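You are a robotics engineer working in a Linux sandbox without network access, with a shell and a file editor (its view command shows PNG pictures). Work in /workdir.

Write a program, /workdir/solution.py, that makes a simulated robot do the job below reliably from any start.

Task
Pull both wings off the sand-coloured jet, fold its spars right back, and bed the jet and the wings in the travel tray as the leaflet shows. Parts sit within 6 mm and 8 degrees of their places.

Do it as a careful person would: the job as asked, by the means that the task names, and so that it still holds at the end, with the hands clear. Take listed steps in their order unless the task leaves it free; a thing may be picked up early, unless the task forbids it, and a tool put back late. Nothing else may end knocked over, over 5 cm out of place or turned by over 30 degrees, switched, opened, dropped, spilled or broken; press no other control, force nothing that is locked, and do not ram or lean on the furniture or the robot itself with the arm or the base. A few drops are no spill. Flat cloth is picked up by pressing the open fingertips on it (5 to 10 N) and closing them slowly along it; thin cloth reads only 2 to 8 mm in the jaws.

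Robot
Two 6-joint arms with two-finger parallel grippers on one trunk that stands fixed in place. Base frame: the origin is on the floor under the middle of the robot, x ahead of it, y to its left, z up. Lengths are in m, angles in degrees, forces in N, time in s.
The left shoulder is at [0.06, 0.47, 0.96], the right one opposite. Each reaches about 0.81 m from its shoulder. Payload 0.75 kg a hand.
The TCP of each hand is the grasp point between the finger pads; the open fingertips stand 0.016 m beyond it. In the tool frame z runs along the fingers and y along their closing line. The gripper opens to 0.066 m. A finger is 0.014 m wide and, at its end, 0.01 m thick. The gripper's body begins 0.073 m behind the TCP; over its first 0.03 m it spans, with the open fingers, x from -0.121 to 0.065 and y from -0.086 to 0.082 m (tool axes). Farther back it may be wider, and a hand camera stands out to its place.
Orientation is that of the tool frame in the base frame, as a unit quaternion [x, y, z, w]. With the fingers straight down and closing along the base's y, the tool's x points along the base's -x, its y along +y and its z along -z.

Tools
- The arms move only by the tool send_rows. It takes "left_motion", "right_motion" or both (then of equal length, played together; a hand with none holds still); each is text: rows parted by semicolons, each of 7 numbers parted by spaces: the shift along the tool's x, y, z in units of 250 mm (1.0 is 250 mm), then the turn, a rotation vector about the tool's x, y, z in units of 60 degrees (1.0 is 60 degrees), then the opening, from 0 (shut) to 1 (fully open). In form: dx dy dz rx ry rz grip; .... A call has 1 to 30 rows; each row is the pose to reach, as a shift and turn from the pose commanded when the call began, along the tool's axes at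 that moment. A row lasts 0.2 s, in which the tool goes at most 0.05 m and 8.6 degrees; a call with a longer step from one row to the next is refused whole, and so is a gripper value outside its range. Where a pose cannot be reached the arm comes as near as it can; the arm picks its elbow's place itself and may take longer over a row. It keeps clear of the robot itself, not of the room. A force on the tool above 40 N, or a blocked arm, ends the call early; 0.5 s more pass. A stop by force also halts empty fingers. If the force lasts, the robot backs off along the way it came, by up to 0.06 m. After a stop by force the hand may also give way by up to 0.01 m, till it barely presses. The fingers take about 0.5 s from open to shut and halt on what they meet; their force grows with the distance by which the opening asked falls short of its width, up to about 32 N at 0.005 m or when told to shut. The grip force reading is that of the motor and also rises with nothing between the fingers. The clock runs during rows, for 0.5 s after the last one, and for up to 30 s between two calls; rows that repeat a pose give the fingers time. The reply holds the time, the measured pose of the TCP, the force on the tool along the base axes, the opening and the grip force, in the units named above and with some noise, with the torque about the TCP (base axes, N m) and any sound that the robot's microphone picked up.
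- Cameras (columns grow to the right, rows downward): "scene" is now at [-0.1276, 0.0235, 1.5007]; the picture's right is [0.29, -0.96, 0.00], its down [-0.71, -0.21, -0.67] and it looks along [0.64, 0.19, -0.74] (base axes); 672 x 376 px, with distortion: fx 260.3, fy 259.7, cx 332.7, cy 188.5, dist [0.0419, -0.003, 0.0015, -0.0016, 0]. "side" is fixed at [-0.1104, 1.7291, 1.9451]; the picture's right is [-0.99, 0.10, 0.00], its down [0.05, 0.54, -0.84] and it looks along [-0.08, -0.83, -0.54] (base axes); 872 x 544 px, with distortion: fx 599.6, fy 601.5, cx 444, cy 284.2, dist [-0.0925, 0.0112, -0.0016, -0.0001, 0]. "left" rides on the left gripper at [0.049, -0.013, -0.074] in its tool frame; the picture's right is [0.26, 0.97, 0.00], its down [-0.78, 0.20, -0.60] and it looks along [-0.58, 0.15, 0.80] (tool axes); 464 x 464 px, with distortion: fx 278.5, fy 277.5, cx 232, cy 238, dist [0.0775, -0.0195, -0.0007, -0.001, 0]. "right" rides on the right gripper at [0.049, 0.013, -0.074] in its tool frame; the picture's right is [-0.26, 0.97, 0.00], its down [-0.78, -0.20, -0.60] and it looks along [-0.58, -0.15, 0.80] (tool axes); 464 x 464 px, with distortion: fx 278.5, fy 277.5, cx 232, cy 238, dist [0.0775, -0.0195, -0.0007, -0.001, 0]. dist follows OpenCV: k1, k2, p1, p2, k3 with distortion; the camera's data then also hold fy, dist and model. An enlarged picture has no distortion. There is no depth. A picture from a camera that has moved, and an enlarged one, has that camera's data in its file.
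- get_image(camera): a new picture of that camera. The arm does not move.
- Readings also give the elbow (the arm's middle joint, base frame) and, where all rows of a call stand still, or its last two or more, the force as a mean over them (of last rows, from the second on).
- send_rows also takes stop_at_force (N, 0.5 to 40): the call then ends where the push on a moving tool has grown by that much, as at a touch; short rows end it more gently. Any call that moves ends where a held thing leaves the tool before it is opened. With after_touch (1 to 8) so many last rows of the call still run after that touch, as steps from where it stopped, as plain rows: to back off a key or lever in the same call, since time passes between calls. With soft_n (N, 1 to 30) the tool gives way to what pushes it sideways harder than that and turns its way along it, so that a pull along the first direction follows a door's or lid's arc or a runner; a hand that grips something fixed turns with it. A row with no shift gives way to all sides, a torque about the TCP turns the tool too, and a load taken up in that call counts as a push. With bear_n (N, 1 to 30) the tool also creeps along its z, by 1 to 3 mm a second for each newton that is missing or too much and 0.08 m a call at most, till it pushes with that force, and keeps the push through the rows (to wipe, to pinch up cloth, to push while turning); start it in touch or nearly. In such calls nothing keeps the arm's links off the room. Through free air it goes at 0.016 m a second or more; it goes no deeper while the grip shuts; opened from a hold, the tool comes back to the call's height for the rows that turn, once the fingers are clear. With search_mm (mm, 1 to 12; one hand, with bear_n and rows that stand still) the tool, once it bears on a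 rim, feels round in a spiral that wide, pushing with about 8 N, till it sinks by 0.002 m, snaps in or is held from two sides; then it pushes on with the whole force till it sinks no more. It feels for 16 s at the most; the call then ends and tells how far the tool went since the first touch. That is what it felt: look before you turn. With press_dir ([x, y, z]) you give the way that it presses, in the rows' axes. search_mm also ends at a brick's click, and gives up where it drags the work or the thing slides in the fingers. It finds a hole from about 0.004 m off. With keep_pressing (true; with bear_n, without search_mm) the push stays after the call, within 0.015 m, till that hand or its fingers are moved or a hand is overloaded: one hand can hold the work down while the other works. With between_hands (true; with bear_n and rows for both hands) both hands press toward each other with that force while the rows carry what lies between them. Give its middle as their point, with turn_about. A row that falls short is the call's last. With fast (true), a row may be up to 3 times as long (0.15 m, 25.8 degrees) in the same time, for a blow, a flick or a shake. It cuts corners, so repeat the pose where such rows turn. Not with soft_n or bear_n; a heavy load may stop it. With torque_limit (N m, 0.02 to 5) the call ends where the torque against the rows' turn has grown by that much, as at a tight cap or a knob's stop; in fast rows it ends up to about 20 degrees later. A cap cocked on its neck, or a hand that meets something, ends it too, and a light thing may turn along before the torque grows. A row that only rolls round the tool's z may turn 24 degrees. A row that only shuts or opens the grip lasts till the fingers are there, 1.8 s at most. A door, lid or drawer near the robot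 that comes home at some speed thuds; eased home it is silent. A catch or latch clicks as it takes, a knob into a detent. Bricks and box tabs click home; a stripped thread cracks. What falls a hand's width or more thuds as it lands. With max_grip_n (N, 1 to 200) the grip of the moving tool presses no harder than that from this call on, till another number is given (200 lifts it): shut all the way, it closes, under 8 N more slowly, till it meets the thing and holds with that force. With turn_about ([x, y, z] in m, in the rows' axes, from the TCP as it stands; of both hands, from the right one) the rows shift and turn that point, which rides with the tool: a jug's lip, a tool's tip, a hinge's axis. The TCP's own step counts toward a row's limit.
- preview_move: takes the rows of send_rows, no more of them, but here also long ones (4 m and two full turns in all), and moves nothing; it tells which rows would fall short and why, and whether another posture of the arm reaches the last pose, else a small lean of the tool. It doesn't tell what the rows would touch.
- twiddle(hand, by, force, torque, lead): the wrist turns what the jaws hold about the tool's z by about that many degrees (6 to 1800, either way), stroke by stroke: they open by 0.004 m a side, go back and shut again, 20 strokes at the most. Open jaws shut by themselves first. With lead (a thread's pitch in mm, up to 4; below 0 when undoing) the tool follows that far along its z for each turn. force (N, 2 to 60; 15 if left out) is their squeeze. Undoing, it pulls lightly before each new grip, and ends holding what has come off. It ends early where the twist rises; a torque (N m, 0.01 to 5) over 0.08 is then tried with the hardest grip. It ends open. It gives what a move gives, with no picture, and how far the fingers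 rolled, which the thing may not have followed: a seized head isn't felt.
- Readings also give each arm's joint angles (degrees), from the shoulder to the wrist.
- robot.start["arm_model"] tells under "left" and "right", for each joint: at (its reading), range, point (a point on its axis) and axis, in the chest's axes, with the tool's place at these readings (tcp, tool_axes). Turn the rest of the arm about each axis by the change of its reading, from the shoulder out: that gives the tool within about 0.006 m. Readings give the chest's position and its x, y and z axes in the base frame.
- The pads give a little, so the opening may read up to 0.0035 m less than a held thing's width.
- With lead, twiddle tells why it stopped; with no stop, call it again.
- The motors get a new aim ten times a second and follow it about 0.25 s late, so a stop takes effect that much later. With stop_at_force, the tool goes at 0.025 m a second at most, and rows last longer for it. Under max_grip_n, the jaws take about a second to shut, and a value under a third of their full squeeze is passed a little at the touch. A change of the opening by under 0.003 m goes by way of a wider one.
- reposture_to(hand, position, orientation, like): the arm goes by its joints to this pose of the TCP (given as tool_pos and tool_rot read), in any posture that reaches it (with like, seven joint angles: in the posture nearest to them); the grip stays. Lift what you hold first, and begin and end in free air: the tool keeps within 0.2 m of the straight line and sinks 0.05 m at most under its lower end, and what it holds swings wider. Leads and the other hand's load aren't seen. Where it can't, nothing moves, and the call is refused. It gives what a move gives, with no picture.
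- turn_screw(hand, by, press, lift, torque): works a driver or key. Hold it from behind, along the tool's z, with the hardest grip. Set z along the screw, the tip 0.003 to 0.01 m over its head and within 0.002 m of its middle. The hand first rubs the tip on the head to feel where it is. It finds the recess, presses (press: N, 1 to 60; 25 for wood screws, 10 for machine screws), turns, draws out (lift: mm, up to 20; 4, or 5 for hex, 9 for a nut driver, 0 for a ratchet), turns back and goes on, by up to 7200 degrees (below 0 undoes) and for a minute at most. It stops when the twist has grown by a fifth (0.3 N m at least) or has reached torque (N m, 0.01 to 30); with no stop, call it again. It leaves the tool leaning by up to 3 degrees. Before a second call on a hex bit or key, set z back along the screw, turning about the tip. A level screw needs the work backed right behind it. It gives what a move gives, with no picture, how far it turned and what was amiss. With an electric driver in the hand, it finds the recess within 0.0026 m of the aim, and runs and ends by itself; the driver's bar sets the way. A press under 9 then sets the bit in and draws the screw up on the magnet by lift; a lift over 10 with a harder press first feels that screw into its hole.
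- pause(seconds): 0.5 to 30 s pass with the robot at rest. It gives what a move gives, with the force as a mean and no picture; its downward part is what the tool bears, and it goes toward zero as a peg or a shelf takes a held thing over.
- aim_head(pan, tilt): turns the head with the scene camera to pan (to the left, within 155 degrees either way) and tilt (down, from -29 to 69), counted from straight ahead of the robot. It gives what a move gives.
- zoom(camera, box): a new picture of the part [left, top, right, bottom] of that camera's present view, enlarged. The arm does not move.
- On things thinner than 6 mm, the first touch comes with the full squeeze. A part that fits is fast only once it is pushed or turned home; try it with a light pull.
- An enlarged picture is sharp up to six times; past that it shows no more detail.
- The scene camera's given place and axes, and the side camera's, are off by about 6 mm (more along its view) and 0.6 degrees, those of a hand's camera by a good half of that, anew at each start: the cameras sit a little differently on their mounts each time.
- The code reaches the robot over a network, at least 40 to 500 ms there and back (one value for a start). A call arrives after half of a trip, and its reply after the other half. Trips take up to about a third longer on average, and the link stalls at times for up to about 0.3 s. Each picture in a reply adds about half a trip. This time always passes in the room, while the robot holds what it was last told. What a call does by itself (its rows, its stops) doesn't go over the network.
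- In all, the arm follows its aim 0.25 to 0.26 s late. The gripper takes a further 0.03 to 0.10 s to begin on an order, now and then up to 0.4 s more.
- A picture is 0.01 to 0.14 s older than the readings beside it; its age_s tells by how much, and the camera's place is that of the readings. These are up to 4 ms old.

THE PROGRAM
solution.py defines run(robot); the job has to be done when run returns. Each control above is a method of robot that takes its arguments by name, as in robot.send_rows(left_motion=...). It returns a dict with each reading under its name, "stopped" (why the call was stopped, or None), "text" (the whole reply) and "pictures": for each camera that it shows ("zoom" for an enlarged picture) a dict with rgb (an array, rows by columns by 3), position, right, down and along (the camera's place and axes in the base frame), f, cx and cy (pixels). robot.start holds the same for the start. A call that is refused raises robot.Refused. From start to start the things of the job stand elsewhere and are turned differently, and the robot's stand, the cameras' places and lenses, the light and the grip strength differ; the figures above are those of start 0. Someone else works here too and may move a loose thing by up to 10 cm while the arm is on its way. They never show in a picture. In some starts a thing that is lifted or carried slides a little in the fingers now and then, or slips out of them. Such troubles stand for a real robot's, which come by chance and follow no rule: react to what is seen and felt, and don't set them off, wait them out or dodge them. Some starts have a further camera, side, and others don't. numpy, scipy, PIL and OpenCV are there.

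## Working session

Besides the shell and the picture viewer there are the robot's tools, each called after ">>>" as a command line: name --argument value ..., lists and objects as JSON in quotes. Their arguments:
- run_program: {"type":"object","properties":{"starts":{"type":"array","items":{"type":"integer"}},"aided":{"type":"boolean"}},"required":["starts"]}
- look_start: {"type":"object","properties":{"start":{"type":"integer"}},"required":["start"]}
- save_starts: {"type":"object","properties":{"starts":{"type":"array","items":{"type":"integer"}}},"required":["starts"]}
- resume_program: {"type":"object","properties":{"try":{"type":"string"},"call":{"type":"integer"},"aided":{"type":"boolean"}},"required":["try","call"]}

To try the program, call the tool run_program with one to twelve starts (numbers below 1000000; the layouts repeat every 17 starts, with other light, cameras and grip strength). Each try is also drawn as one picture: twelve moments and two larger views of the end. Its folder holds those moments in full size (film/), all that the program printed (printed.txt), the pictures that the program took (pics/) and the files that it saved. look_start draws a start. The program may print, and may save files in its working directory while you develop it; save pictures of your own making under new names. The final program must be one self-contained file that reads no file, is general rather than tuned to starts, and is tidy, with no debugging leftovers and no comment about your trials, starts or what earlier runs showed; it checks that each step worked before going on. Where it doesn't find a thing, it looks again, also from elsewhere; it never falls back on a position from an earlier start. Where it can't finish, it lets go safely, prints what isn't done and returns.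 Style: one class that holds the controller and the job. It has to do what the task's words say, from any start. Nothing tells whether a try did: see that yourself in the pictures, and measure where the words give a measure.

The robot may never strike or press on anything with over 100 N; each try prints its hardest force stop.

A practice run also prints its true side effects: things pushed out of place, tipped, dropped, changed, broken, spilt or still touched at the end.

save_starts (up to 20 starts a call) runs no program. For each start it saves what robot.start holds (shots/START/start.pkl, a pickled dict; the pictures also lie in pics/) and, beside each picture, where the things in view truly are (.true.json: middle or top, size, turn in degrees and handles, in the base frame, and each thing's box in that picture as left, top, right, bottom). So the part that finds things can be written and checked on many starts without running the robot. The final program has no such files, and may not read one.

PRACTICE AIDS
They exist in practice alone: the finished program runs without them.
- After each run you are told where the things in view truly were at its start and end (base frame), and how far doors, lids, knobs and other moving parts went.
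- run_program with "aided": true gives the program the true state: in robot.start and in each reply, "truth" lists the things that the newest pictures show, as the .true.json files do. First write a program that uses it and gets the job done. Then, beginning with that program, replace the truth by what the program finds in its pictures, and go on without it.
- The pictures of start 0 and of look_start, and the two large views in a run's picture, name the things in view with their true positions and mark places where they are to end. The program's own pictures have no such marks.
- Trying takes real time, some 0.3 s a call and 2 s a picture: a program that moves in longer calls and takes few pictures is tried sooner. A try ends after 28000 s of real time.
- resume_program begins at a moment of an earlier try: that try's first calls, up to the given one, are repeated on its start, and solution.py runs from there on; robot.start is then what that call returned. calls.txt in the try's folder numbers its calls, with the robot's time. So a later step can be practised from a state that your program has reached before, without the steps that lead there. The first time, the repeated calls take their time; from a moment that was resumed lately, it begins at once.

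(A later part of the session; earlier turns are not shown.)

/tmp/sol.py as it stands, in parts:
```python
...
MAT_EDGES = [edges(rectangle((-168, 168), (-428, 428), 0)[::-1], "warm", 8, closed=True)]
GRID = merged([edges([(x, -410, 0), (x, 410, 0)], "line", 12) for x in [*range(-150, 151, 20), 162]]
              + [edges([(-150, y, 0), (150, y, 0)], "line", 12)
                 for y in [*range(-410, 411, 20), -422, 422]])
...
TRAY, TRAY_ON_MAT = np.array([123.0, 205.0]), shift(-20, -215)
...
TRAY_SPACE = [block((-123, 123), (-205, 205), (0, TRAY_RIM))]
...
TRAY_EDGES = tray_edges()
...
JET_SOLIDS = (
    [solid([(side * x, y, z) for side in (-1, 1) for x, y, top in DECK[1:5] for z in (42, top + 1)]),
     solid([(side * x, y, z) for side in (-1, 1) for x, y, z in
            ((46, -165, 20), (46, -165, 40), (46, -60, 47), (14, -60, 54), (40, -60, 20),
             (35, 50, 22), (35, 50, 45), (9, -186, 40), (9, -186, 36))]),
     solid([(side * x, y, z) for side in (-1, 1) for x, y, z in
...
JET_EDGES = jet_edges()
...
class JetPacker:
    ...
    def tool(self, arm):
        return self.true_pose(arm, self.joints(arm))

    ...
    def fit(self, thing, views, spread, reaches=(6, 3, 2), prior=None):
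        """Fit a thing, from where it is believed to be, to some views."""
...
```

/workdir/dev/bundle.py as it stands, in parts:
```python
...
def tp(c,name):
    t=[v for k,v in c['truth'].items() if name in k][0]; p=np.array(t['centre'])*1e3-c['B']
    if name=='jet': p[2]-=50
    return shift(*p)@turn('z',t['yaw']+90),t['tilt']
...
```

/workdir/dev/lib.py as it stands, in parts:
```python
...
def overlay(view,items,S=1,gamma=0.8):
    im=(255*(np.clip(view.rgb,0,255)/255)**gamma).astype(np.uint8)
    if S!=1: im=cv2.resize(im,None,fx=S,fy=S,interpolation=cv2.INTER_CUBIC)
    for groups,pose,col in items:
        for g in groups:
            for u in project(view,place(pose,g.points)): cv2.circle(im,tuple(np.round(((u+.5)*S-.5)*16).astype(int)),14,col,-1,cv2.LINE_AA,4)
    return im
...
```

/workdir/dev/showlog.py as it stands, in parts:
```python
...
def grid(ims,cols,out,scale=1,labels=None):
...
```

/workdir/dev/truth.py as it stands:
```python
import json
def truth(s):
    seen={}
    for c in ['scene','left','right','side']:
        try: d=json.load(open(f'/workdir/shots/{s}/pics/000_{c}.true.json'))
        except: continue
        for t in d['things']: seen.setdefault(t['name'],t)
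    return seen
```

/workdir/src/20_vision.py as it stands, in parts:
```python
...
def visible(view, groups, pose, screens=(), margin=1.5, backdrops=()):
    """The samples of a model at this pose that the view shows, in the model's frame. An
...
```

```bash
cd /workdir && cat src/40_robot.py src/50_look.py src/60_find.py
```

```text
class Trouble(Exception):
    """A step did not work out."""


class JetPacker:
    """Controls both arms and does the job."""

    def __init__(self, robot):
        self.robot = robot
        self.reply = robot.start
        self.base = np.eye(4)
        self.head = np.eye(4)
        self.gains = {}
        self.wide = None
        self.tray = None
        self.jet = None
        self.wings = {}
        self.left, self.right = self.new_arm("left", 1), self.new_arm("right", -1)

    # ------------------------------------------------------------ where the arms are

    def new_arm(self, name, side):
        arm = Record(name=name, side=side, shoulder=shift(60, side * 470, 960), errors=np.zeros(21),
                     doubt=np.diag(ARM_SPREAD ** 2.0), looked_from=None, load=None,
                     sense=np.ones(6), trim=np.zeros(6), goal=None,
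                     opening=FULL_OPENING)
        arm.aim = self.reading(arm)
        arm.mount = inverse(arm.aim) @ read_view(self.reply["pictures"][name]).pose
        arm.camera = arm.mount
        return arm

    def reading(self, arm):
        return frame(Rotation.from_quat(self.reply[arm.name + "_tool_rot"]).as_matrix(),
                     1000 * np.array(self.reply[arm.name + "_tool_pos"]))

    def width(self, arm):
        return 1000 * self.reply[arm.name + "_width"]

    def force(self, arm):
        return np.array(self.reply[arm.name + "_ft_force"])

    def joints(self, arm):
        return backward(inverse(arm.shoulder) @ self.reading(arm))

    def true_pose(self, arm, joints, errors=None):
        errors = arm.errors if errors is None else errors
        return (nudge(self.base @ arm.shoulder, errors[:6])
                @ forward(joints + errors[6:12] + errors[15:]) @ shift(*errors[12:15]))

    def tool(self, arm):
        return self.true_pose(arm, self.joints(arm))

    def joints_for(self, arm, pose):
        """The joint readings at which the tool truly has this pose."""
        foot = nudge(self.base @ arm.shoulder, arm.errors[:6])
        return (backward(inverse(foot) @ pose @ shift(*-arm.errors[12:15]))
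                - arm.errors[6:12] - arm.errors[15:])

    def reaches(self, arm, pose):
        joints = self.joints_for(arm, pose)
        return bool((joints > JOINT_LOW).all() and (joints < JOINT_HIGH).all())

    def learn(self, arm, slopes, step, noise):
        """A Kalman update of the arm's errors."""
        gain = arm.doubt @ slopes.T @ np.linalg.inv(slopes @ arm.doubt @ slopes.T + noise)
        arm.errors = arm.errors + gain @ step
        arm.doubt = arm.doubt - gain @ slopes @ arm.doubt
        arm.doubt = (arm.doubt + arm.doubt.T) / 2

    # ------------------------------------------------------------ moving

    def play(self, arm, aims, **options):
        """Send the arm through commanded poses. Tells whether it got to the end."""
        steps = []
        for last, aim in zip([arm.aim] + aims, aims):
            count = int(max(apart(last, aim) / (49, 8.4))) + 1
            steps += [nudge(last, gap(last, aim) * (k + 1) / count) for k in range(count)]
        for first in range(0, len(steps), 30):
            rows = []
            for aim in steps[first:first + 30]:
                step = gap(np.eye(4), inverse(arm.aim) @ aim) / np.repeat([250, 60], 3)
                rows.append(" ".join(f"{value:.5f}" for value in (*step, arm.opening / FULL_OPENING)))
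            self.reply = self.robot.send_rows(**{arm.name + "_motion": "; ".join(rows)}, **options)
            arm.aim = aim
            if self.reply["stopped"]:
                arm.aim, arm.goal, arm.trim = self.reading(arm), self.tool(arm), np.zeros(6)
                return False
        return True

    def move(self, arm, *poses, pace=25.0, rest=0, **options):
        """Go along straight lines through poses; pace is the longest row. Each joint's command
        leads by what its friction holds it back."""
        aims, last, before = [], arm.goal, self.joints(arm)
        for goal in poses:
            count = int(max(apart(last, goal) / (pace, min(6.0, 0.3 * pace + 1)))) + 1
            for part in np.arange(1, count + 1) / count:
                joints = self.joints_for(arm, nudge(last, part * gap(last, goal)))
                turning = np.abs(joints - before) > (0.1 if aims else 0.5)
                arm.sense = np.where(turning, np.sign(joints - before), arm.sense)
                before = np.where(turning | bool(not aims), joints, before)
                stretch = np.hypot(*(forward(joints) @ shift(z=-100))[:2, 3])
                lead = np.where(arm.sense > 0, LEAD_ONWARD, LEAD_BACK * [1, stretch / 500, 1, 1, 1, 1])
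                aims.append(arm.shoulder @ forward(joints + lead + arm.trim))
            last = goal
        arm.goal = last
        return self.play(arm, aims + aims[-1:] * rest, **options)

    def settle(self, arm, pose, within=1.2, tries=6):
        """Go to a pose and trim the command until the tool is there. Gives the distance left."""
        going = self.move(arm, pose, pace=10, rest=1)
        for _ in range(tries):
            distance, angle = apart(self.tool(arm), pose)
            if distance < within and angle < within or not going:
                break
            miss = self.joints_for(arm, pose) - self.joints(arm)
            reverses = (miss * arm.sense < 0) & (np.abs(miss) > 0.5)
            arm.trim = np.clip(arm.trim + 0.8 * miss * ~reverses, -3, 3)
            going = self.move(arm, pose, rest=1)
        return apart(self.tool(arm), pose)[0]

    def set_jaws(self, arm, opening, **options):
        arm.opening = float(np.clip(opening, 0, FULL_OPENING))
        self.play(arm, [arm.aim] * 2, **options)
        return self.width(arm)

    def route(self, arm, start, goal):
        """Tool poses between two poses, with the joints turning evenly and the tool not sagging."""
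        first, last = self.joints_for(arm, start), self.joints_for(arm, goal)
        count = int(max(np.abs(last - first).max() / 5.5, apart(start, goal)[0] / 35)) + 1
        poses = []
        for part in np.arange(1, count + 1) / count:
            pose = self.true_pose(arm, first + part * (last - first))
            pose[2, 3] = max(pose[2, 3], start[2, 3] + part * (goal[2, 3] - start[2, 3]))
            poses.append(pose)
        return poses

    def travel(self, arm, goal, height=150.0, pace=45.0):
        """Go up to a safe height, across and down again."""
        ends = []
        for pose in (self.tool(arm), goal):
            raised = shift(z=max(0.0, height - pose[2, 3])) @ pose
            ends.append(self.true_pose(arm, np.clip(self.joints_for(arm, raised), JOINT_LOW, JOINT_HIGH)))
        arm.trim, arm.goal = np.zeros(6), self.tool(arm)
        if not self.move(arm, ends[0], *self.route(arm, *ends), goal, pace=pace, rest=1):
            raise Trouble(f"the {arm.name} arm was stopped: {self.reply['stopped']}")

    def park(self, arm):
        """Take the arm out of the other arm's and the scene camera's way."""
        self.travel(arm, self.base @ shift(260, arm.side * 580, 1040) @ DOWN, height=200)

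    def begin(self, arm):
        """Raise the arm and park it by an absolute move, after which its command is known."""
        self.play(arm, [shift(z=max(0.0, 1040 - arm.aim[2, 3])) @ arm.aim])
        arm.aim = shift(260, arm.side * 580, 1040) @ DOWN
        self.reply = self.robot.reposture_to(
            hand=arm.name, position=list(arm.aim[:3, 3] / 1000),
            orientation=list(Rotation.from_matrix(arm.aim[:3, :3]).as_quat()))

    # ------------------------------------------------------------ looking

    def shoot(self, camera, box=None):
        if box is None:
            return read_view(self.robot.get_image(camera=camera)["pictures"][camera])
        return read_view(self.robot.zoom(camera=camera, box=[float(v) for v in box])["pictures"]["zoom"])

    def balance(self, camera, view):
        gains = self.gains.get(camera)
        gains = colour_gains(view) if gains is None else gains
        self.gains[camera] = gains
        develop(view, np.ones(3) if gains is None else gains)

    def screens(self, *without):
        """The things on the board, as (pose, solids) pairs."""
        things = [thing for thing in (self.tray, self.jet, *self.wings.values())
                  if thing is not None and not any(thing is other for other in without)]
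        return [(thing.pose, thing.solids) for thing in things]

    def grid_screens(self):
        return self.screens(self.tray) + [(self.tray.pose, TRAY_SPACE)]

    def register(self, view, spread, lost):
        """Fit a hand's view to the board; the fit's step corrects the tool's pose. Where the view
        may be lost by a square of the grid, it is first fitted to what does not repeat."""
        pivot = shift(*view.tool[:3, 3])

        def sighted(lines, things):
            groups = visible(view, lines, np.eye(4), self.grid_screens())
            for thing in filter(None, things):
                groups += moved(thing.pose, visible(view, thing.edges, thing.pose, self.screens(), 0.5))
            return [(view, moved(inverse(pivot), groups))]

        start = pivot
        if lost:
            marks, reach = sighted(MAT_EDGES, (self.tray, self.jet)), np.linalg.cholesky(spread[:3, :3])
            fits = [align(shift(*reach @ step) @ pivot, marks, pivot, spread, (12, 8, 5, 3))
                    for step in product((-1.1, 0, 1.1), repeat=3)]
            start = max(fits, key=lambda fit: fit.score).pose
        fit = align(start, sighted(GRID + MAT_EDGES, [self.tray]), pivot, spread, (5, 3, 2))
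        fit.step = gap(pivot, pivot @ inverse(fit.pose) @ pivot)
        fit.good = fit.score > 0.4 and fit.support.sum() > 25
        if lost:
            check = align(fit.pose, marks, fit.pose, 1e-6 * np.eye(6), [3])
            fit.good &= check.score > 0.35 and check.support.sum() > 40
            fit.check = check.score
        return fit

    def find_workplace(self):
        """Find the board with the scene camera, and register that camera to it."""
        for pan, tilt in ((0, 48), (0, 40), (15, 50), (-15, 50)):
            self.reply = self.robot.aim_head(pan=pan, tilt=tilt)
            self.wide = self.shoot("scene")
            develop(self.wide, np.ones(3))
            score, board = find_board(self.wide)
            if score < 0.25:
                continue
            self.base = self.head = inverse(board)
            self.tray = new_tray(TRAY_ON_MAT)
            for spans, groups, reaches in (([(-428, 428)], MAT_EDGES, (30, 20, 14, 9, 6, 4)),
                                           ([(-10, 428), (-428, -10)], GRID + MAT_EDGES, (5, 3, 2, 2))):
                views = [self.scene_view(rectangle((-168, 168), span, 0)) for span in spans]
                sightings = [(view, visible(view, groups, np.eye(4), self.grid_screens()))
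                             for view in views]
                fit = align(np.eye(4), sightings, np.eye(4), np.diag([400.0] * 3 + [2, 2, 9]), reaches)
                self.head = inverse(fit.pose) @ self.head
            if fit.score > 0.3:
                eye = self.wide.pose[:3, 3]
                level = turn("z", heading(self.head))
                self.base = shift(*place(self.head, eye) - place(level, eye)) @ level
                return fit
        raise Trouble("the board with the tray is not to be seen")

    def scene_view(self, points):
        """An enlarged picture from the scene camera that takes in these points."""
        pixels = project(self.wide, place(inverse(self.head), points))
        size = self.wide.size
        half = size / 2 * np.clip((np.ptp(pixels, axis=0) / size).max() * 1.05, 1 / 6, 1)
        middle = np.clip((pixels.min(0) + pixels.max(0)) / 2, half, size - half)
        view = self.shoot("scene", np.r_[middle - half, middle + half])
        view.pose = self.head @ view.pose
        self.balance("scene", view)
        for arm in (self.left, self.right):
            view.screens.append((self.tool(arm), hand_solids(arm.side, round(self.width(arm)))))
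        return view

    def find_fingers(self, arm):
        """Measure where the hand's camera sits, from the outline of the open fingers."""
        view = self.shoot(arm.name)
        develop(view, np.ones(3))
        view.pose = np.eye(4)
        outline = moved(inverse(arm.mount), finger_edges(self.width(arm)))
        spread = np.diag([3.0, 3, 3, 0.3, 0.3, 0.3]) ** 2
        fits = [align(shift(x, y), [(view, outline)], np.eye(4), spread, (2.5, 1.5, 0.8))
                for x, y in product((-6, -3, 0, 3, 6), repeat=2)]
        best = max(fits, key=lambda fit: fit.score)
        if best.score > 0.6:
            arm.camera = arm.mount @ inverse(best.pose)
        return best

    def hand_view(self, arm):
        """A picture from a hand's camera, registered to the board. It also calibrates the arm."""
        view = self.shoot(arm.name)
        joints = backward(inverse(arm.shoulder) @ view.pose @ inverse(arm.mount))
        if arm.looked_from is not None:
            stays = np.r_[np.ones(15), np.exp(-np.abs(joints - arm.looked_from).sum() / 60 - 0.05)
                          * np.ones(6)]
            arm.errors = arm.errors * stays
            arm.doubt = arm.doubt * np.outer(stays, stays) + np.diag((1 - stays ** 2) * ARM_SPREAD ** 2)
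        arm.looked_from = joints

        def refresh():
            view.tool = self.true_pose(arm, joints)
            view.pose = view.tool @ arm.camera
            view.screens = [(view.tool, hand_solids(arm.side, round(self.width(arm)))[:2])]
            slopes = np.array([gap(view.tool, self.true_pose(arm, joints, arm.errors + 0.01 * change))
                               for change in np.eye(21)]).T / 0.01
            return slopes, slopes @ arm.doubt @ slopes.T

        slopes, spread = refresh()
        self.balance(arm.name, view)
        before = arm.errors, arm.doubt
        if np.trace(spread[3:, 3:]) > 1.5 ** 2:
            spin = grid_turn(view)
            if spin is not None:
                self.learn(arm, slopes[3:], spin, 0.04 * np.eye(3))
                slopes, spread = refresh()
        view.fit = self.register(view, spread, lost=np.trace(spread[:3, :3]) > 6 ** 2)
        view.sure = view.fit.good
        if view.sure:
            noise = np.linalg.inv(view.fit.told + 1e-4 * np.eye(6))
            self.learn(arm, slopes, (spread + noise) @ np.linalg.solve(spread, view.fit.step), noise)
        else:
            arm.errors, arm.doubt = before
        refresh()
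        return view


    # ------------------------------------------------------------ finding the things

    def fit(self, thing, views, spread, reaches=(6, 3, 2), prior=None):
        """Fit a thing, from where it is believed to be, to some views."""
        others = self.screens(thing)
        backdrops = self.screens(thing, self.tray)
        prior = thing.pose if prior is None else prior
        fit = Record(pose=thing.pose)
        for stage in (reaches[:-1], reaches[-1:]):
            own = [] if "wing" in thing.name else [(fit.pose, thing.solids)]
            sightings = [(view, visible(view, thing.edges, fit.pose, others + own, 0.5, backdrops))
                         for view in views]
            fit = align(fit.pose, sightings, prior, np.diag(np.square(spread)), stage)
        return fit

    def find_jet(self, views):
        """Look for the jet all over the board, and measure its spars."""
        self.jet, self.wings = None, {}
        evidence = [(view, view.sand * unscreened(view, [(np.eye(4), LEAFLET_SPACE)])) for view in views]
        options = []
        for _, pose in search(evidence, JET_PLAN, 52, 4, range(0, 360, 4)):
            pose[2, 3] = self.ground(pose[:3, 3])
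            jet = new_jet(pose, {-1: 0, 1: 0})
            options.append(self.fit(jet, views, (15, 15, 2, 1.5, 1.5, 8), (9, 6, 3, 2)))
        best = max(options, key=lambda fit: (fit.support - 0.25).sum())
        if best.score > 0.3 and best.support.sum() > 40:
            self.jet = new_jet(best.pose, {-1: 0, 1: 0})
            self.jet.score = best.score
            self.measure_spars(views)

    def measure_spars(self, views):
        """Measure the spars' angles. Tells which spars were seen."""
        jet, seen = self.jet, []
        screens = self.screens(jet) + [(jet.pose, JET_SOLIDS)]

        def worth(side, angle):
            outline = moved(spar_frame(side, angle), SPAR_EDGES)
            sightings = [(view, visible(view, outline, jet.pose, screens, 0)) for view in views]
            return (align(jet.pose, sightings, jet.pose, 1e-6 * np.eye(6), [2.5]).support - 0.25).sum()

        for side in SIDES:
            angle = max(np.arange(0, SPAR_FOLD + 1, 3), key=lambda angle: worth(side, angle))
            angle = max(angle + np.arange(-2, 2.1, 0.5), key=lambda angle: worth(side, angle))
            if worth(side, angle) > 4:
                jet.spars[side] = angle
                seen.append(side)
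        jet.solids = new_jet(jet.pose, jet.spars).solids
        return seen

    def find_wings(self, views):
        """Look for both wings all over the board, either way up, the plainer one first."""
        self.wings = {}
        for _ in SIDES:
            screens = self.screens(self.tray) + [(np.eye(4), LEAFLET_SPACE)]
            evidence = {face: [(view, colour * unscreened(view, screens + [(self.tray.pose, tray)]))
                               for view in views for colour in [view.sand if face > 0 else view.grey]]
                        for face, tray in ((1, TRAY_WALLS), (-1, TRAY_SPACE))}
            options = [self.weigh_wing(*guess, views, evidence) for guess in self.wing_guesses(evidence)]
            best = max(options, key=lambda wing: wing.worth)
            self.options = options
            if best.worth > 0.25:
                self.wings[best.side] = best

    def wing_guesses(self, evidence):
        """Rough poses of the wings not yet found, and whether a wing would rest level there."""
        guesses, found = [], []
        for side in SIDES.keys() - self.wings.keys():
            guesses.append((side, self.tray.pose @ WING_BEDS[side], True))
            for face, height in ((1, WING_ON_MAT), (-1, WING_ON_MAT), (1, 25), (-1, 25), (1, 48)):
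                flip = turn("x", 90 - 90 * face)
                outline = place(flip @ handed(side), [(x, y, 0) for x, y in WING])
                shapes = [(outline * (1.12, 1.25, 1), -0.5), (outline, 1)]
                found += [(score, side, pose @ flip, height)
                          for score, pose in search(evidence[face], shapes, height, 4)]
        top = max(score for score, *_ in found)
        for score, side, pose, height in found:
            if score > 0.5 * top:
                guesses += [(side, pose, level) for level in {False, height == WING_ON_MAT}]
        return guesses

    def weigh_wing(self, side, pose, level, views, evidence):
        """A wing fitted from a guess, with what speaks for it: its colour, edges and seams."""
        wing = new_wing(side, pose)
        fit = self.fit(wing, views, (10, 10, 0.5, 0.4, 0.4, 8) if level else (12, 12, 12, 10, 10, 10),
                       (8, 5, 3, 2))
        wing.pose, wing.level, wing.score = fit.pose, level, fit.score
        face = place(wing.pose @ handed(side), WING_FACE)
        cover = sum(sample(picture, project(view, face)).mean()
                    for view, picture in evidence[1 if wing.pose[2, 2] > 0 else -1])
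        wing.worth = (cover + min((fit.support - 0.3).sum() / 60, 8 * cover)) * (1.1 if level else 1)
        wing.worth -= 0.1 * max(0, -8 - face[:, 2].min())
        return wing

    def ground(self, point):
        """The height of what lies under a point: the tray's floor, the mat or the table."""
        if (np.abs(place(inverse(self.tray.pose), point)[:2]) < TRAY).all():
            return TRAY_FLOOR
        return 0.0 if (np.abs(point[:2]) < MAT).all() else -10.0
```

```bash
cd /workdir && cat dev/expbase.py dev/lib.py dev/cache9.py dev/t23.py dev/t29.py dev/e7.py dev/e1.py; ls runs; cat shots/0/pics/000_scene.true.json | head -c 3000
```

```text
# ======== development only
import pickle
np.set_printoptions(precision=1, suppress=True, linewidth=200)
class Spy:
    def __init__(s, robot): s._r=robot; s.start=robot.start; s.Refused=robot.Refused; s.truth={}; s.note(robot.start); s.n=0
    def note(s, r):
        t=r.get('truth')
        if t: s.truth.update({x['name']:x for x in (t if isinstance(t,list) else t['things'])})
    def __getattr__(s, k):
        def f(**kw):
            r=getattr(s._r,k)(**kw); s.note(r); s.n+=1
            if r.get('stopped'): print('   STOPPED',k,r['stopped'])
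            if 'sound' in r.get('text',''): print('   SOUND',[l for l in r['text'].split('\n') if 'sound' in l])
            return r
        return f
class Exp(JetPacker):
    def __init__(s, robot):
        s.log=[]; s.moves=[]; super().__init__(Spy(robot))
    def B(s): return np.array(s.robot.truth['travel board']['centre'])*1e3+[0,0,3]
    def tr(s, name):
        t=[v for k,v in s.robot.truth.items() if name in k][0]
        return np.array(t['centre'])*1e3-s.B(), t.get('yaw',0)+90, t.get('tilt',0), t.get('now')
    def tpose(s, name):
        c,yaw,_,_=s.tr(name)
        if name=='jet': c[2]-=50
        return shift(*c)@turn('z',yaw)
    def say(s, tag, arm=None):
        o=f'[{s.robot.n}] {tag}'
        if arm: T=s.tool(arm); o+=f' tool {T[:3,3]} F {s.force(arm)} w {s.width(arm):.1f} gf {s.reply[arm.name+"_gripper_force"]}'
        for k,t in s.robot.truth.items():
            if 'spar' in k: o+=f' | {k[0]}spar {t["now"]}'
            elif 'sand' in k: o+=f' | {k[14]} {np.round(np.array(t["centre"])*1e3-s.B()).astype(int)} {t["yaw"]+90:.0f} t{t["tilt"]}'
        print(o)
    def keep(s, view, tag):
        s.log.append(dict(tag=tag,n=s.robot.n,truth=dict(s.robot.truth),rgb=view.rgb.astype(np.uint8),pose=view.pose,focus=view.focus,middle=view.middle,bend=view.bend,tool=getattr(view,'tool',None),read={k:v for k,v in s.reply.items() if k not in('pictures','text','truth')},tools=[s.tool(s.left),s.tool(s.right)]))
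        return view
    def look(s, arm, tag):
        v=s.keep(s.hand_view(arm),tag); print(f'   look {len(s.log)-1} {tag} {v.fit.score:.2f} n{v.fit.support.sum():.0f}',v.fit.step); return v
    def scene(s, c, r, tag):
        return s.keep(s.scene_view(np.array(c)+[[x*r,y*r,0] for x in(-1,1) for y in(-1,1)]),tag)
    def save(s): pickle.dump(s.log,open('log.pkl','wb')); pickle.dump(s.moves,open('moves.pkl','wb'))
    def play(s, arm, aims, **k):
        a0=arm.aim; r0=s.reading(arm); ok=super().play(arm,aims,**k); J=lambda T: backward(inverse(arm.shoulder)@T)
        s.moves.append(dict(n=s.robot.n,arm=arm.name,aim0=J(a0),aim=J(arm.aim),read0=J(r0),read=s.joints(arm),rows=len(aims),F=s.force(arm),A=arm.aim,R=s.reading(arm))); return ok
def run(robot):
    e=Exp(robot)
    try: experiment(e)
    finally: e.save()
import glob,pickle,sys,time,json
for f in sorted(glob.glob('/workdir/src/[0-8]*.py')): pass
_src=''.join(open(f).read() for f in sorted(glob.glob('/workdir/src/[0-8]*.py')))
open('/tmp/sol.py','w').write(_src); exec(compile(_src,'/tmp/sol.py','exec'))
np.set_printoptions(precision=2, suppress=True, linewidth=200)
from showlog import grid
def things(t): return {x['name']:x for x in (t if isinstance(t,list) else t['things'])}
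def overlay(view,items,S=1,gamma=0.8):
    im=(255*(np.clip(view.rgb,0,255)/255)**gamma).astype(np.uint8)
    if S!=1: im=cv2.resize(im,None,fx=S,fy=S,interpolation=cv2.INTER_CUBIC)
    for groups,pose,col in items:
        for g in groups:
            for u in project(view,place(pose,g.points)): cv2.circle(im,tuple(np.round(((u+.5)*S-.5)*16).astype(int)),14,col,-1,cv2.LINE_AA,4)
    return im
def make_fake(s,L):
    st=pickle.load(open(f'/workdir/shots/{s}/start.pkl','rb'))
    class R:
        start=st
        def aim_head(self,**k): return L[0]['read']
    class P(JetPacker):
        queue=[]
        def shoot(self,camera,box=None):
            p=L[self.queue.pop(0)]; self.reply=p['read']; return read_view(p)
    return P(R())
from lib import *
from truth import truth
out={}
for s in (0,1,2,3,5,7,9,11,12,13,14,15):
    L=pickle.load(open(f'../runs/009_start{s}/log.pkl','rb')); T=truth(s); B=np.array(T['travel board']['centre'])*1e3+[0,0,3]
    p=make_fake(s,L); p.queue=[0,1,2,1]; f=p.find_workplace(); print(s,'%.2f'%f.score,gap(np.eye(4),f.pose),inverse(p.base)[:3,3]-B)
    for arm,i in((p.left,4),(p.right,8)):
        p.queue=[i]; f=p.find_fingers(arm)
    j=T['sand-coloured jet']; J=shift(*(np.array(j['centre'])*1e3-B)[:2])@turn('z',j['yaw']+90)
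    p.jet=new_jet(J,{-1:0,1:0})
    V=[]
    for i in (1,2,3):
        p.queue=[i]; V.append(p.scene_view(np.zeros((2,3))))
    for i in range(12,len(L)):
        arm=p.left if L[i]['cam']=='left' else p.right
        p.queue=[i]; V.append(p.hand_view(arm))
    tr={}
    for i in range(len(L)):
        if L[i].get('truth'): tr.update(things(L[i]['truth']))
    out[s]=dict(views=V,truth={**T,**tr},B=B,cams=[L[i]['cam'] for i in [1,2,3]+list(range(12,len(L)))])
    print('   ',np.array([v.fit.score for v in V[3:]]),np.array([getattr(v.fit,"check",9) for v in V[3:]]),[bool(v.sure) for v in V[3:]])
pickle.dump(out,open('/tmp/c9.pkl','wb'))
from lib import *
C=pickle.load(open('/tmp/c9.pkl','rb'))
def tp(c,name):
    t=[v for k,v in c['truth'].items() if name in k][0]; p=np.array(t['centre'])*1e3-c['B']
    if name=='jet': p[2]-=50
    return shift(*p)@turn('z',t['yaw']+90),t['tilt']
np.set_printoptions(precision=1)
ims=[]
for s,c in C.items():
    p=JetPacker.__new__(JetPacker); p.tray=new_tray(shift(-20,-215)); t=time.time()
    V=c['views'][1:2]+([v for v,k in zip(c['views'],c['cams']) if k=='left'] if len(sys.argv)>1 else [])
    p.find_jet(V); J,_=tp(c,'jet'); t1=time.time()
    print(s,len(V),'jet %.2f'%p.jet.score,gap(J,p.jet.pose),p.jet.spars,'%.1fs'%(t1-t)); p.find_wings(V)
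    for side,w in p.wings.items():
        W,tl=tp(c,w.name); print('     ',w.name,'worth %.2f score %.2f'%(w.worth,w.score),w.level,w.pose[:3,3]-W[:3,3],'yaw %.0f/%.0f tilt %.0f/%d'%(heading(w.pose),heading(W),lean(w.pose),tl),'up' if w.pose[2,2]>0 else 'DOWN')
    print('      %.1fs'%(time.time()-t1),len(p.options))
    v=V[0]; ims.append(overlay(v,[(visible(v,JET_EDGES,p.jet.pose),p.jet.pose,(255,0,0))]+[(visible(v,w.edges,w.pose),w.pose,(0,255,0) if w.side>0 else (255,0,255)) for w in p.wings.values()]))
grid([i[:,100:560] for i in ims],3,'../v/a.png')
from bundle import *
ims=[]
for s,ks in((1,(3,4)),(13,(4,)),(14,(3,4)),(3,(3,))):
    c=C[s]; J=tp(c,'jet')[0]
    for k in ks:
        v=c['views'][k]; sc=[(J,JET_SOLIDS),(TRAY_ON_MAT,TRAY_SPACE)]
        ims.append(overlay(v,[(visible(v,GRID+MAT_EDGES,np.eye(4),sc),np.eye(4),(255,0,0)),(visible(v,TRAY_EDGES,TRAY_ON_MAT),TRAY_ON_MAT,(0,255,0)),(visible(v,JET_EDGES,J),J,(255,0,255))]))
grid(ims,3,'../v/a.png')
def experiment(e):
    e.begin(e.right); e.begin(e.left); e.find_workplace(); L=e.left
    e.find_fingers(L)
    e.jet=Record(pose=e.tpose('jet'),solids=JET_SOLIDS,edges=JET_EDGES)
    e.travel(L,shift(-60,200,230)@turn('z',-20)@DOWN); e.hand_view(L); o=[]
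    import builtins,io,contextlib
    with contextlib.redirect_stdout(io.StringIO()), open('res.txt','w') as f:
      def grip(W,a,pitch,press,yaw=0):
          return W@shift(a,-8.5-0.2*a,-2.5-press+5*abs(np.sin(np.radians(pitch))))@turn('z',-11.7+2*0)@turn('y',-pitch)@turn('z',yaw)@DOWN@shift(z=-16)
      def wingpose():
          return e.tpose('port wing')@turn('z',180)@np.diag([1,-1,1,1])
      def G_of(a,pitch,press,W=None):
          W=e.tpose('port wing') if W is None else W
          C=[W@shift(-a,-8.5-0.2*a,-2.5-press+5*abs(np.sin(np.radians(pitch))))@turn('z',11.7)@turn('y',pitch)@turn('z',yaw)@DOWN@shift(z=-16) for yaw in(180,0)]
          return [G for G in C if e.reaches(L,G)]
      G=G_of(5,0,1)[-1]; L.opening=60; e.travel(L,shift(z=70)@G); e.hand_view(L); e.settle(L,shift(z=15)@G,1.5,3); e.settle(L,G,1.5,1); e.set_jaws(L,0,max_grip_n=15)
      held=inverse(e.tool(L))@e.tpose('port wing'); W0=shift(-30,60,2.5)@turn('z',135); P=W0@inverse(held)
      e.travel(L,shift(z=30)@P); e.settle(L,shift(z=1)@P,2,2); e.set_jaws(L,60); e.move(L,shift(z=70)@P)
      for k,(a,pitch,press,g) in enumerate([(-10,10,1,12),(-10,20,1,12),(-10,20,3,30),(-10,30,1,12),(-10,30,3,12),(-10,-15,2,12),(-10,40,2,12),(-10,48,2,12)]):
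        c,yaw,t,_=e.tr('port wing')
        if t>3: print('wing tilted',t,file=f); break
        C=G_of(a,pitch,press)
        if not C: print('no reach',pitch,file=f); continue
        G=C[0]; L.opening=62; e.travel(L,shift(z=50)@G,height=60); v=e.look(L,f'w{k}'); e.settle(L,shift(z=12)@G,1.2,3); e.move(L,G,pace=4,rest=2)
        d=gap(G,e.tool(L)); F=e.force(L); e.set_jaws(L,0,max_grip_n=g); w=e.width(L); d2=gap(G,e.tool(L)); e.look(L,f'closed{k}'); e.move(L,shift(z=40)@G,pace=6,rest=2); e.look(L,f'up{k}')
        print(f'wing p{pitch} press{press} g{g} look {v.fit.score:.2f} d{d} F{F} w{w:.1f} d2{d2[:3]} -> w{e.width(L):.1f}',e.tr('port wing')[:3],file=f,flush=True)
        e.move(L,shift(z=3)@G,pace=8,rest=1); e.set_jaws(L,62); e.move(L,shift(z=50)@G)
      for k,(pitch,Y,Z) in enumerate([(0,-150,46),(0,-160,48),(15,-145,47),(25,-140,47),(35,-135,48),(35,-148,50),(45,-135,50),(-20,-160,48)]):
        e.jet.pose=J=e.tpose('jet')
        C=[J@shift(s*28.5,Y,Z)@turn('y',s*3)@turn('x',pitch)@turn('z',yaw)@DOWN@shift(z=-16) for s in(1,-1) for yaw in(-90,90)]
        C=[G for G in C if e.reaches(L,G) and e.reaches(L,G@shift(z=-70))]
        if not C: print('no reach',pitch,file=f); continue
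        G=C[0]
        L.opening=24; e.travel(L,G@shift(z=-70),height=170 if abs(gap(e.tool(L),G)[5])>60 or k==0 else 50)
        v=e.look(L,f'pre{k}')
        e.settle(L,G,1.5,3); F=e.force(L); e.set_jaws(L,0,max_grip_n=200); A=(inverse(e.tpose('jet'))@e.tool(L)@shift(z=16)); w=e.width(L)
        e.move(L,shift(z=45)@G,pace=8,rest=8); t=[e.tr('jet')[2]]; z=[round(e.tr('jet')[0][2])]; gf=[e.reply["left_gripper_force"]]
        for g in(24,21,18,15,12):
            if t[-1]<t[0]+3 and t[-1]<13 and g<gf[0]-2: e.play(L,[L.aim]*7,max_grip_n=g); t.append(e.tr('jet')[2]); gf.append(e.reply["left_gripper_force"])
        print(f'p{pitch} Y{Y} cam{A[1,0]:.0f} look {v.fit.score:.2f} tip at {A[:3,3]} F{F} w{w:.1f} gf{[round(g) for g in gf]} tilt {t} z{z}',file=f,flush=True)
        e.move(L,G,pace=8,rest=1); e.set_jaws(L,24,max_grip_n=200); e.move(L,G@shift(z=-70))
def approach(e,arm,G,tag,opening=66):
    arm.opening=opening
    e.travel(arm,G@shift(z=-70)); e.look(arm,tag+'70')
    e.move(arm,G@shift(z=-30)); e.look(arm,tag+'30'); e.settle(arm,G@shift(z=-25),1.5)
    e.advance(arm,G,pace=10); print('   left',e.settle(arm,G)); e.look(arm,tag+'0'); e.say(tag,arm)
def experiment(e):
    e.park(e.right); e.park(e.left); e.find_workplace(); L=e.left
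    print(e.find_fingers(L).score)
    e.jet=Record(pose=e.tpose('jet'),solids=JET_SOLIDS,edges=JET_EDGES)
    e.travel(L,shift(-60,200,230)@turn('z',-20)@DOWN); e.look(L,'survey')
    W=e.tpose('port wing'); G=W@shift(-5,-9.5,8)@turn('z',11.7)@DOWN
    approach(e,L,G,'wing')
    e.set_jaws(L,0); e.say('closed',L); e.look(L,'closed')
    for k in range(1,9):
        e.advance(L,G@shift(x=k*10),pace=5); e.say(f'pull{k}',L)
    e.look(L,'pulled'); e.scene(e.tool(L)[:3,3],120,'pulled')
    P=shift(-100,60,17)@turn('z',11.7)@DOWN
    e.travel(L,P@shift(z=-40),height=100); e.look(L,'carry'); e.advance(L,P,pace=10); e.settle(L,P); e.say('down',L); e.set_jaws(L,60); e.advance(L,P@shift(z=-60)); e.say('released',L); e.look(L,'released')
    W=e.tpose('port wing'); G=W@shift(10,-6.5,13.5)@turn('z',11.7)@DOWN
    approach(e,L,G,'flat'); e.set_jaws(L,0); e.say('closed',L); e.look(L,'closed'); e.move(L,G@shift(z=-80)); e.say('lifted',L); e.look(L,'lifted'); e.scene(e.tool(L)[:3,3],120,'lifted')
    e.move(L,G@shift(z=-10)); e.advance(L,G,pace=10); e.settle(L,G); e.set_jaws(L,60); e.move(L,G@shift(z=-80)); e.say('released',L)
    J=e.tpose('jet'); piv=J@shift(-56,-43,47)
    def push(a): return piv@turn('z',12.7+a)@shift(-50,18,8)@turn('z',-a/2)@turn('z',0)@DOWN
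    approach(e,L,push(-12),'spar',0)
    for a in range(0,57,8):
        e.advance(L,push(a),pace=5); e.say(f'fold{a}',L)
    e.look(L,'folded'); e.move(L,push(40)@shift(z=-10),push(40)@shift(z=-80)); e.say('clear',L); e.scene(J[:3,3],200,'folded')
003_start16
004_start16
005_start4
006_start4
006_start9
007_start4
007_start9
008_start4
009_start0
009_start1
009_start11
009_start12
009_start13
009_start14
009_start15
009_start2
009_start3
009_start5
009_start7
009_start9
010_start16
011_start16
011_start4
012_start16
013_start4
014_start9
015_start22
015_start5
015_start9
016_start21
016_start26
016_start4
016_start6
016_start8
016_start9
017_start12
017_start4
017_start6
017_start8
018_start21
018_start4
018_start6
{"time_s": 0.0, "things": [{"name": "sand-coloured jet", "centre": [0.551, 0.23, 0.8], "size": [0.38, 0.219, 0.1], "yaw": -102.0, "tilt": 0, "foot_top_z": [0.75, 0.85], "box": [293, 160, 389, 214]}, {"name": "sand-coloured port wing", "centre": [0.394, 0.167, 0.753], "size": [0.065, 0.13, 0.005], "yaw": -97.0, "tilt": 0, "foot_top_z": [0.75, 0.755], "box": [333, 203, 352, 234]}, {"name": "sand-coloured starboard wing", "centre": [0.635, 0.17, 0.794], "size": [0.065, 0.13, 0.005], "yaw": -90.0, "tilt": 3, "foot_top_z": [0.789, 0.8], "box": [348, 155, 365, 176]}, {"name": "port stub spar", "centre": [0.461, 0.199, 0.797], "handles": [[0.437, 0.199, 0.797]], "moves": "turns", "axis": [0.0, 0.0, 1.0], "pivot": [0.487, 0.199, 0.797], "now": 0.0, "shut_open": [48.0, 0.0], "box": [330, 187, 339, 200]}, {"name": "starboard stub spar", "centre": [0.621, 0.166, 0.797], "handles": [[0.643, 0.157, 0.797]], "moves": "turns", "axis": [0.0, 0.0, -1.0], "pivot": [0.597, 0.177, 0.797], "now": 0.0, "shut_open": [48.0, 0.0], "box": [351, 160, 361, 169]}, {"name": "travel tray",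 "centre": [0.485, -0.215, 0.763], "size": [0.41, 0.246, 0.027], "yaw": -90.0, "tilt": 0, "foot_top_z": [0.75, 0.777], "box": [386, 181, 529, 272]}, {"name": "travel board", "centre": [0.505, 0.0, 0.747], "size": [0.86, 0.34, 0.015], "yaw": -90.0, "tilt": 0, "foot_top_z": [0.74, 0.755], "box": [262, 153, 531, 284]}]}
```

View /workdir/start0/pics/000_scene.png

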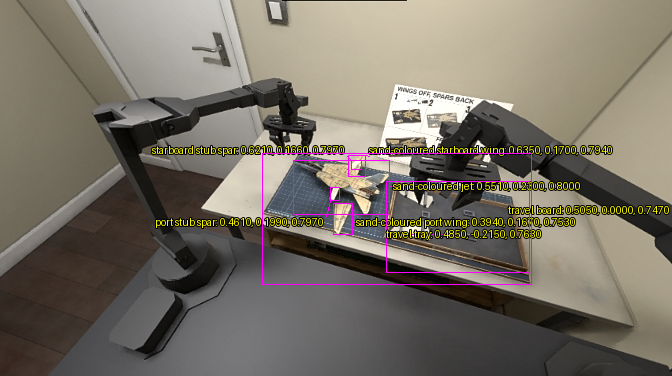

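```bash
cd /workdir && ls start0/pics runs/018_start4 runs/018_start4/film runs/009_start1 | head -80; cat dev/data5.py dev/showlog.py; cat runs/018_start4/printed.txt | tail -20; cd dev && time python3 cache9.py
```

```text
runs/009_start1:
calls.txt
film
film.png
log.pkl
pics
printed.txt
solution.py

runs/018_start4:
calls.txt
film
film.png
log.pkl
moves.pkl
pics
printed.txt
res.txt
solution.py

runs/018_start4/film:
00_0s.png
01_23s.png
02_47s.png
03_73s.png
04_97s.png
05_124s.png
06_147s.png
07_185s.png
08_233s.png
09_295s.png
10_348s.png
11_414s.png

start0/pics:
000_left.json
000_left.png
000_right.json
000_right.png
000_scene.json
000_scene.png
000_side.json
000_side.png
from loc import *
L=pickle.load(open('/workdir/runs/005_start4/log.pkl','rb')); Q=pickle.load(open('/workdir/dev/poses005.pkl','rb'))
B=np.array([0.455,-0.05,0.75])
def cam(i):
    c=Cam(L[i]); j=i-1 if L[i]['zoom'] else i
    c0=Cam(L[j]); p,R=Q[j]; D=R@c0.R.T
    c.p=p+D@(c.p-c0.p); c.R=D@c.R; return c
def tri(obs):
    A=np.zeros((3,3)); b=np.zeros(3)
    for c,uv in obs:
        d=c.ray(np.array(uv,float)); M=np.eye(3)-np.outer(d,d); A+=M; b+=M@c.p
    P=np.linalg.solve(A,b); return P,max(np.linalg.norm(c.proj(P)-uv) for c,uv in obs)
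import pickle,sys,cv2,numpy as np
def grid(ims,cols,out,scale=1,labels=None):
    ims=[cv2.resize(i,None,fx=scale,fy=scale,interpolation=cv2.INTER_CUBIC if scale>1 else cv2.INTER_AREA) if scale!=1 else i.copy() for i in ims]
    H=max(i.shape[0] for i in ims); W=max(i.shape[1] for i in ims)
    rows=(len(ims)+cols-1)//cols
    M=np.zeros((rows*H,cols*W,3),np.uint8)
    for k,i in enumerate(ims):
        if labels: cv2.putText(i,str(labels[k]),(4,14),0,0.5,(255,0,0),1)
        M[k//cols*H:k//cols*H+i.shape[0],k%cols*W:k%cols*W+i.shape[1]]=i
    cv2.imwrite(out,M[...,::-1])
if __name__=='__main__':
    L=pickle.load(open(sys.argv[1],'rb'))
    idx=eval(sys.argv[5])
    grid([L[i]['rgb'] for i in idx],int(sys.argv[3]),sys.argv[2],float(sys.argv[4]),[f"{i} {L[i]['tag']}" for i in idx])
0 0.46 [ 0.92 -0.   -0.97  0.02 -0.04 -0.  ] [ 6.77 -5.72 -4.1 ]
    [0.69 0.76 0.76 0.92] [0.85 9.   0.92 9.  ] [True, True, True, True]
1 0.51 [ 0.98 -0.27 -1.06  0.07 -0.03  0.01] [ 5.88  6.41 -1.27]
    [0.54 0.29 0.79 0.94] [0.39 9.   0.89 9.  ] [True, False, True, True]
2 0.41 [ 0.62 -0.04 -0.73  0.02 -0.01  0.01] [ 2.02  4.17 -3.32]
    [] [] []
3 0.47 [ 0.39 -0.79 -0.26  0.14  0.01  0.06] [14.8  -8.18 -3.61]
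    [0.62 0.8  0.94] [0.67 0.92 9.  ] [True, True, True]
5 0.46 [ 0.32 -0.19 -0.44  0.03 -0.01  0.01] [ 7.42 12.49  3.68]
    [0.37 0.77 0.81 0.92] [0.22 0.79 0.88 9.  ] [False, True, True, True]
7 0.43 [ 0.48 -0.29 -0.38  0.05 -0.04  0.02] [13.69  4.07 -2.82]
    [0.63 0.72 0.76 0.93] [0.52 9.   0.78 9.  ] [True, True, True, True]
9 0.44 [ 0.65 -0.06 -0.36  0.05 -0.16  0.  ] [9.76 6.82 5.27]
    [] [] []
11 0.45 [ 0.81 -0.31 -0.87  0.01 -0.01 -0.  ] [5.55 4.46 5.13]
    [0.81 0.95] [0.91 9.  ] [True, True]
12 0.47 [ 1.07 -0.21 -1.44 -0.02  0.   -0.03] [4.4  5.62 1.87]
    [0.69 0.76 0.79 0.94] [0.9  9.   0.93 9.  ] [True, True, True, True]
13 0.50 [ 0.72 -0.43 -0.94  0.06  0.03  0.02] [12.7   8.69 -9.39]
    [0.6  0.65 0.8  0.93] [0.53 9.   0.72 9.  ] [True, True, True, True]
14 0.52 [ 1.09 -0.22 -1.19  0.06 -0.05  0.02] [ 5.85 -2.71  2.61]
    [0.67 0.75 0.79 0.94] [0.74 9.   0.9  9.  ] [True, True, True, True]
15 0.46 [ 0.54 -0.61 -0.77  0.05  0.01  0.03] [-4.22  1.51 11.92]
    [0.76 0.92] [0.92 9.  ] [True, True]
real	1m1.144s
user	0m59.423s
sys	0m3.051s
```

```bash
cd /workdir/dev && cat > t30.py <<'E'
from lib import *
C=pickle.load(open('/tmp/c9.pkl','rb'))
from bundle import tp
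ims=[]
for s,ks in((1,(3,4)),(5,(3,4)),(7,(3,)),(13,(3,))):
    c=C[s]; J=tp(c,'jet')[0]
    for k in ks:
        v=c['views'][k]; sc=[(J,JET_SOLIDS),(TRAY_ON_MAT,TRAY_SPACE)]
        print(s,k,v.tool[:3,3],v.fit.step)
        ims.append(overlay(v,[(visible(v,GRID+MAT_EDGES,np.eye(4),sc),np.eye(4),(255,0,0)),(visible(v,TRAY_EDGES,TRAY_ON_MAT),TRAY_ON_MAT,(0,255,0)),(visible(v,JET_EDGES,J),J,(255,0,255))]))
grid(ims,3,'../v/a.png')
E
python3 t30.py
```

```text
1 3 [-65.55 226.95 303.55] [ -5.22 -17.94  -2.13  -0.11  -0.06  -0.05]
1 4 [-107.86  160.02  228.64] [ 1.01  0.51 -1.31  0.05 -0.04  0.4 ]
5 3 [-64.5  223.22 307.39] [10.23 21.88  8.88  0.01 -0.18 -0.02]
5 4 [-106.04  172.6   245.89] [ 9.94 23.33  8.98 -0.1  -0.16  0.1 ]
7 3 [-63.71 239.94 311.86] [-3.54  4.62 -2.29  0.12 -0.02 -0.03]
13 3 [-64.68 228.48 311.57] [  0.17 -11.34  -8.61  -0.1   -0.08  -0.02]
```

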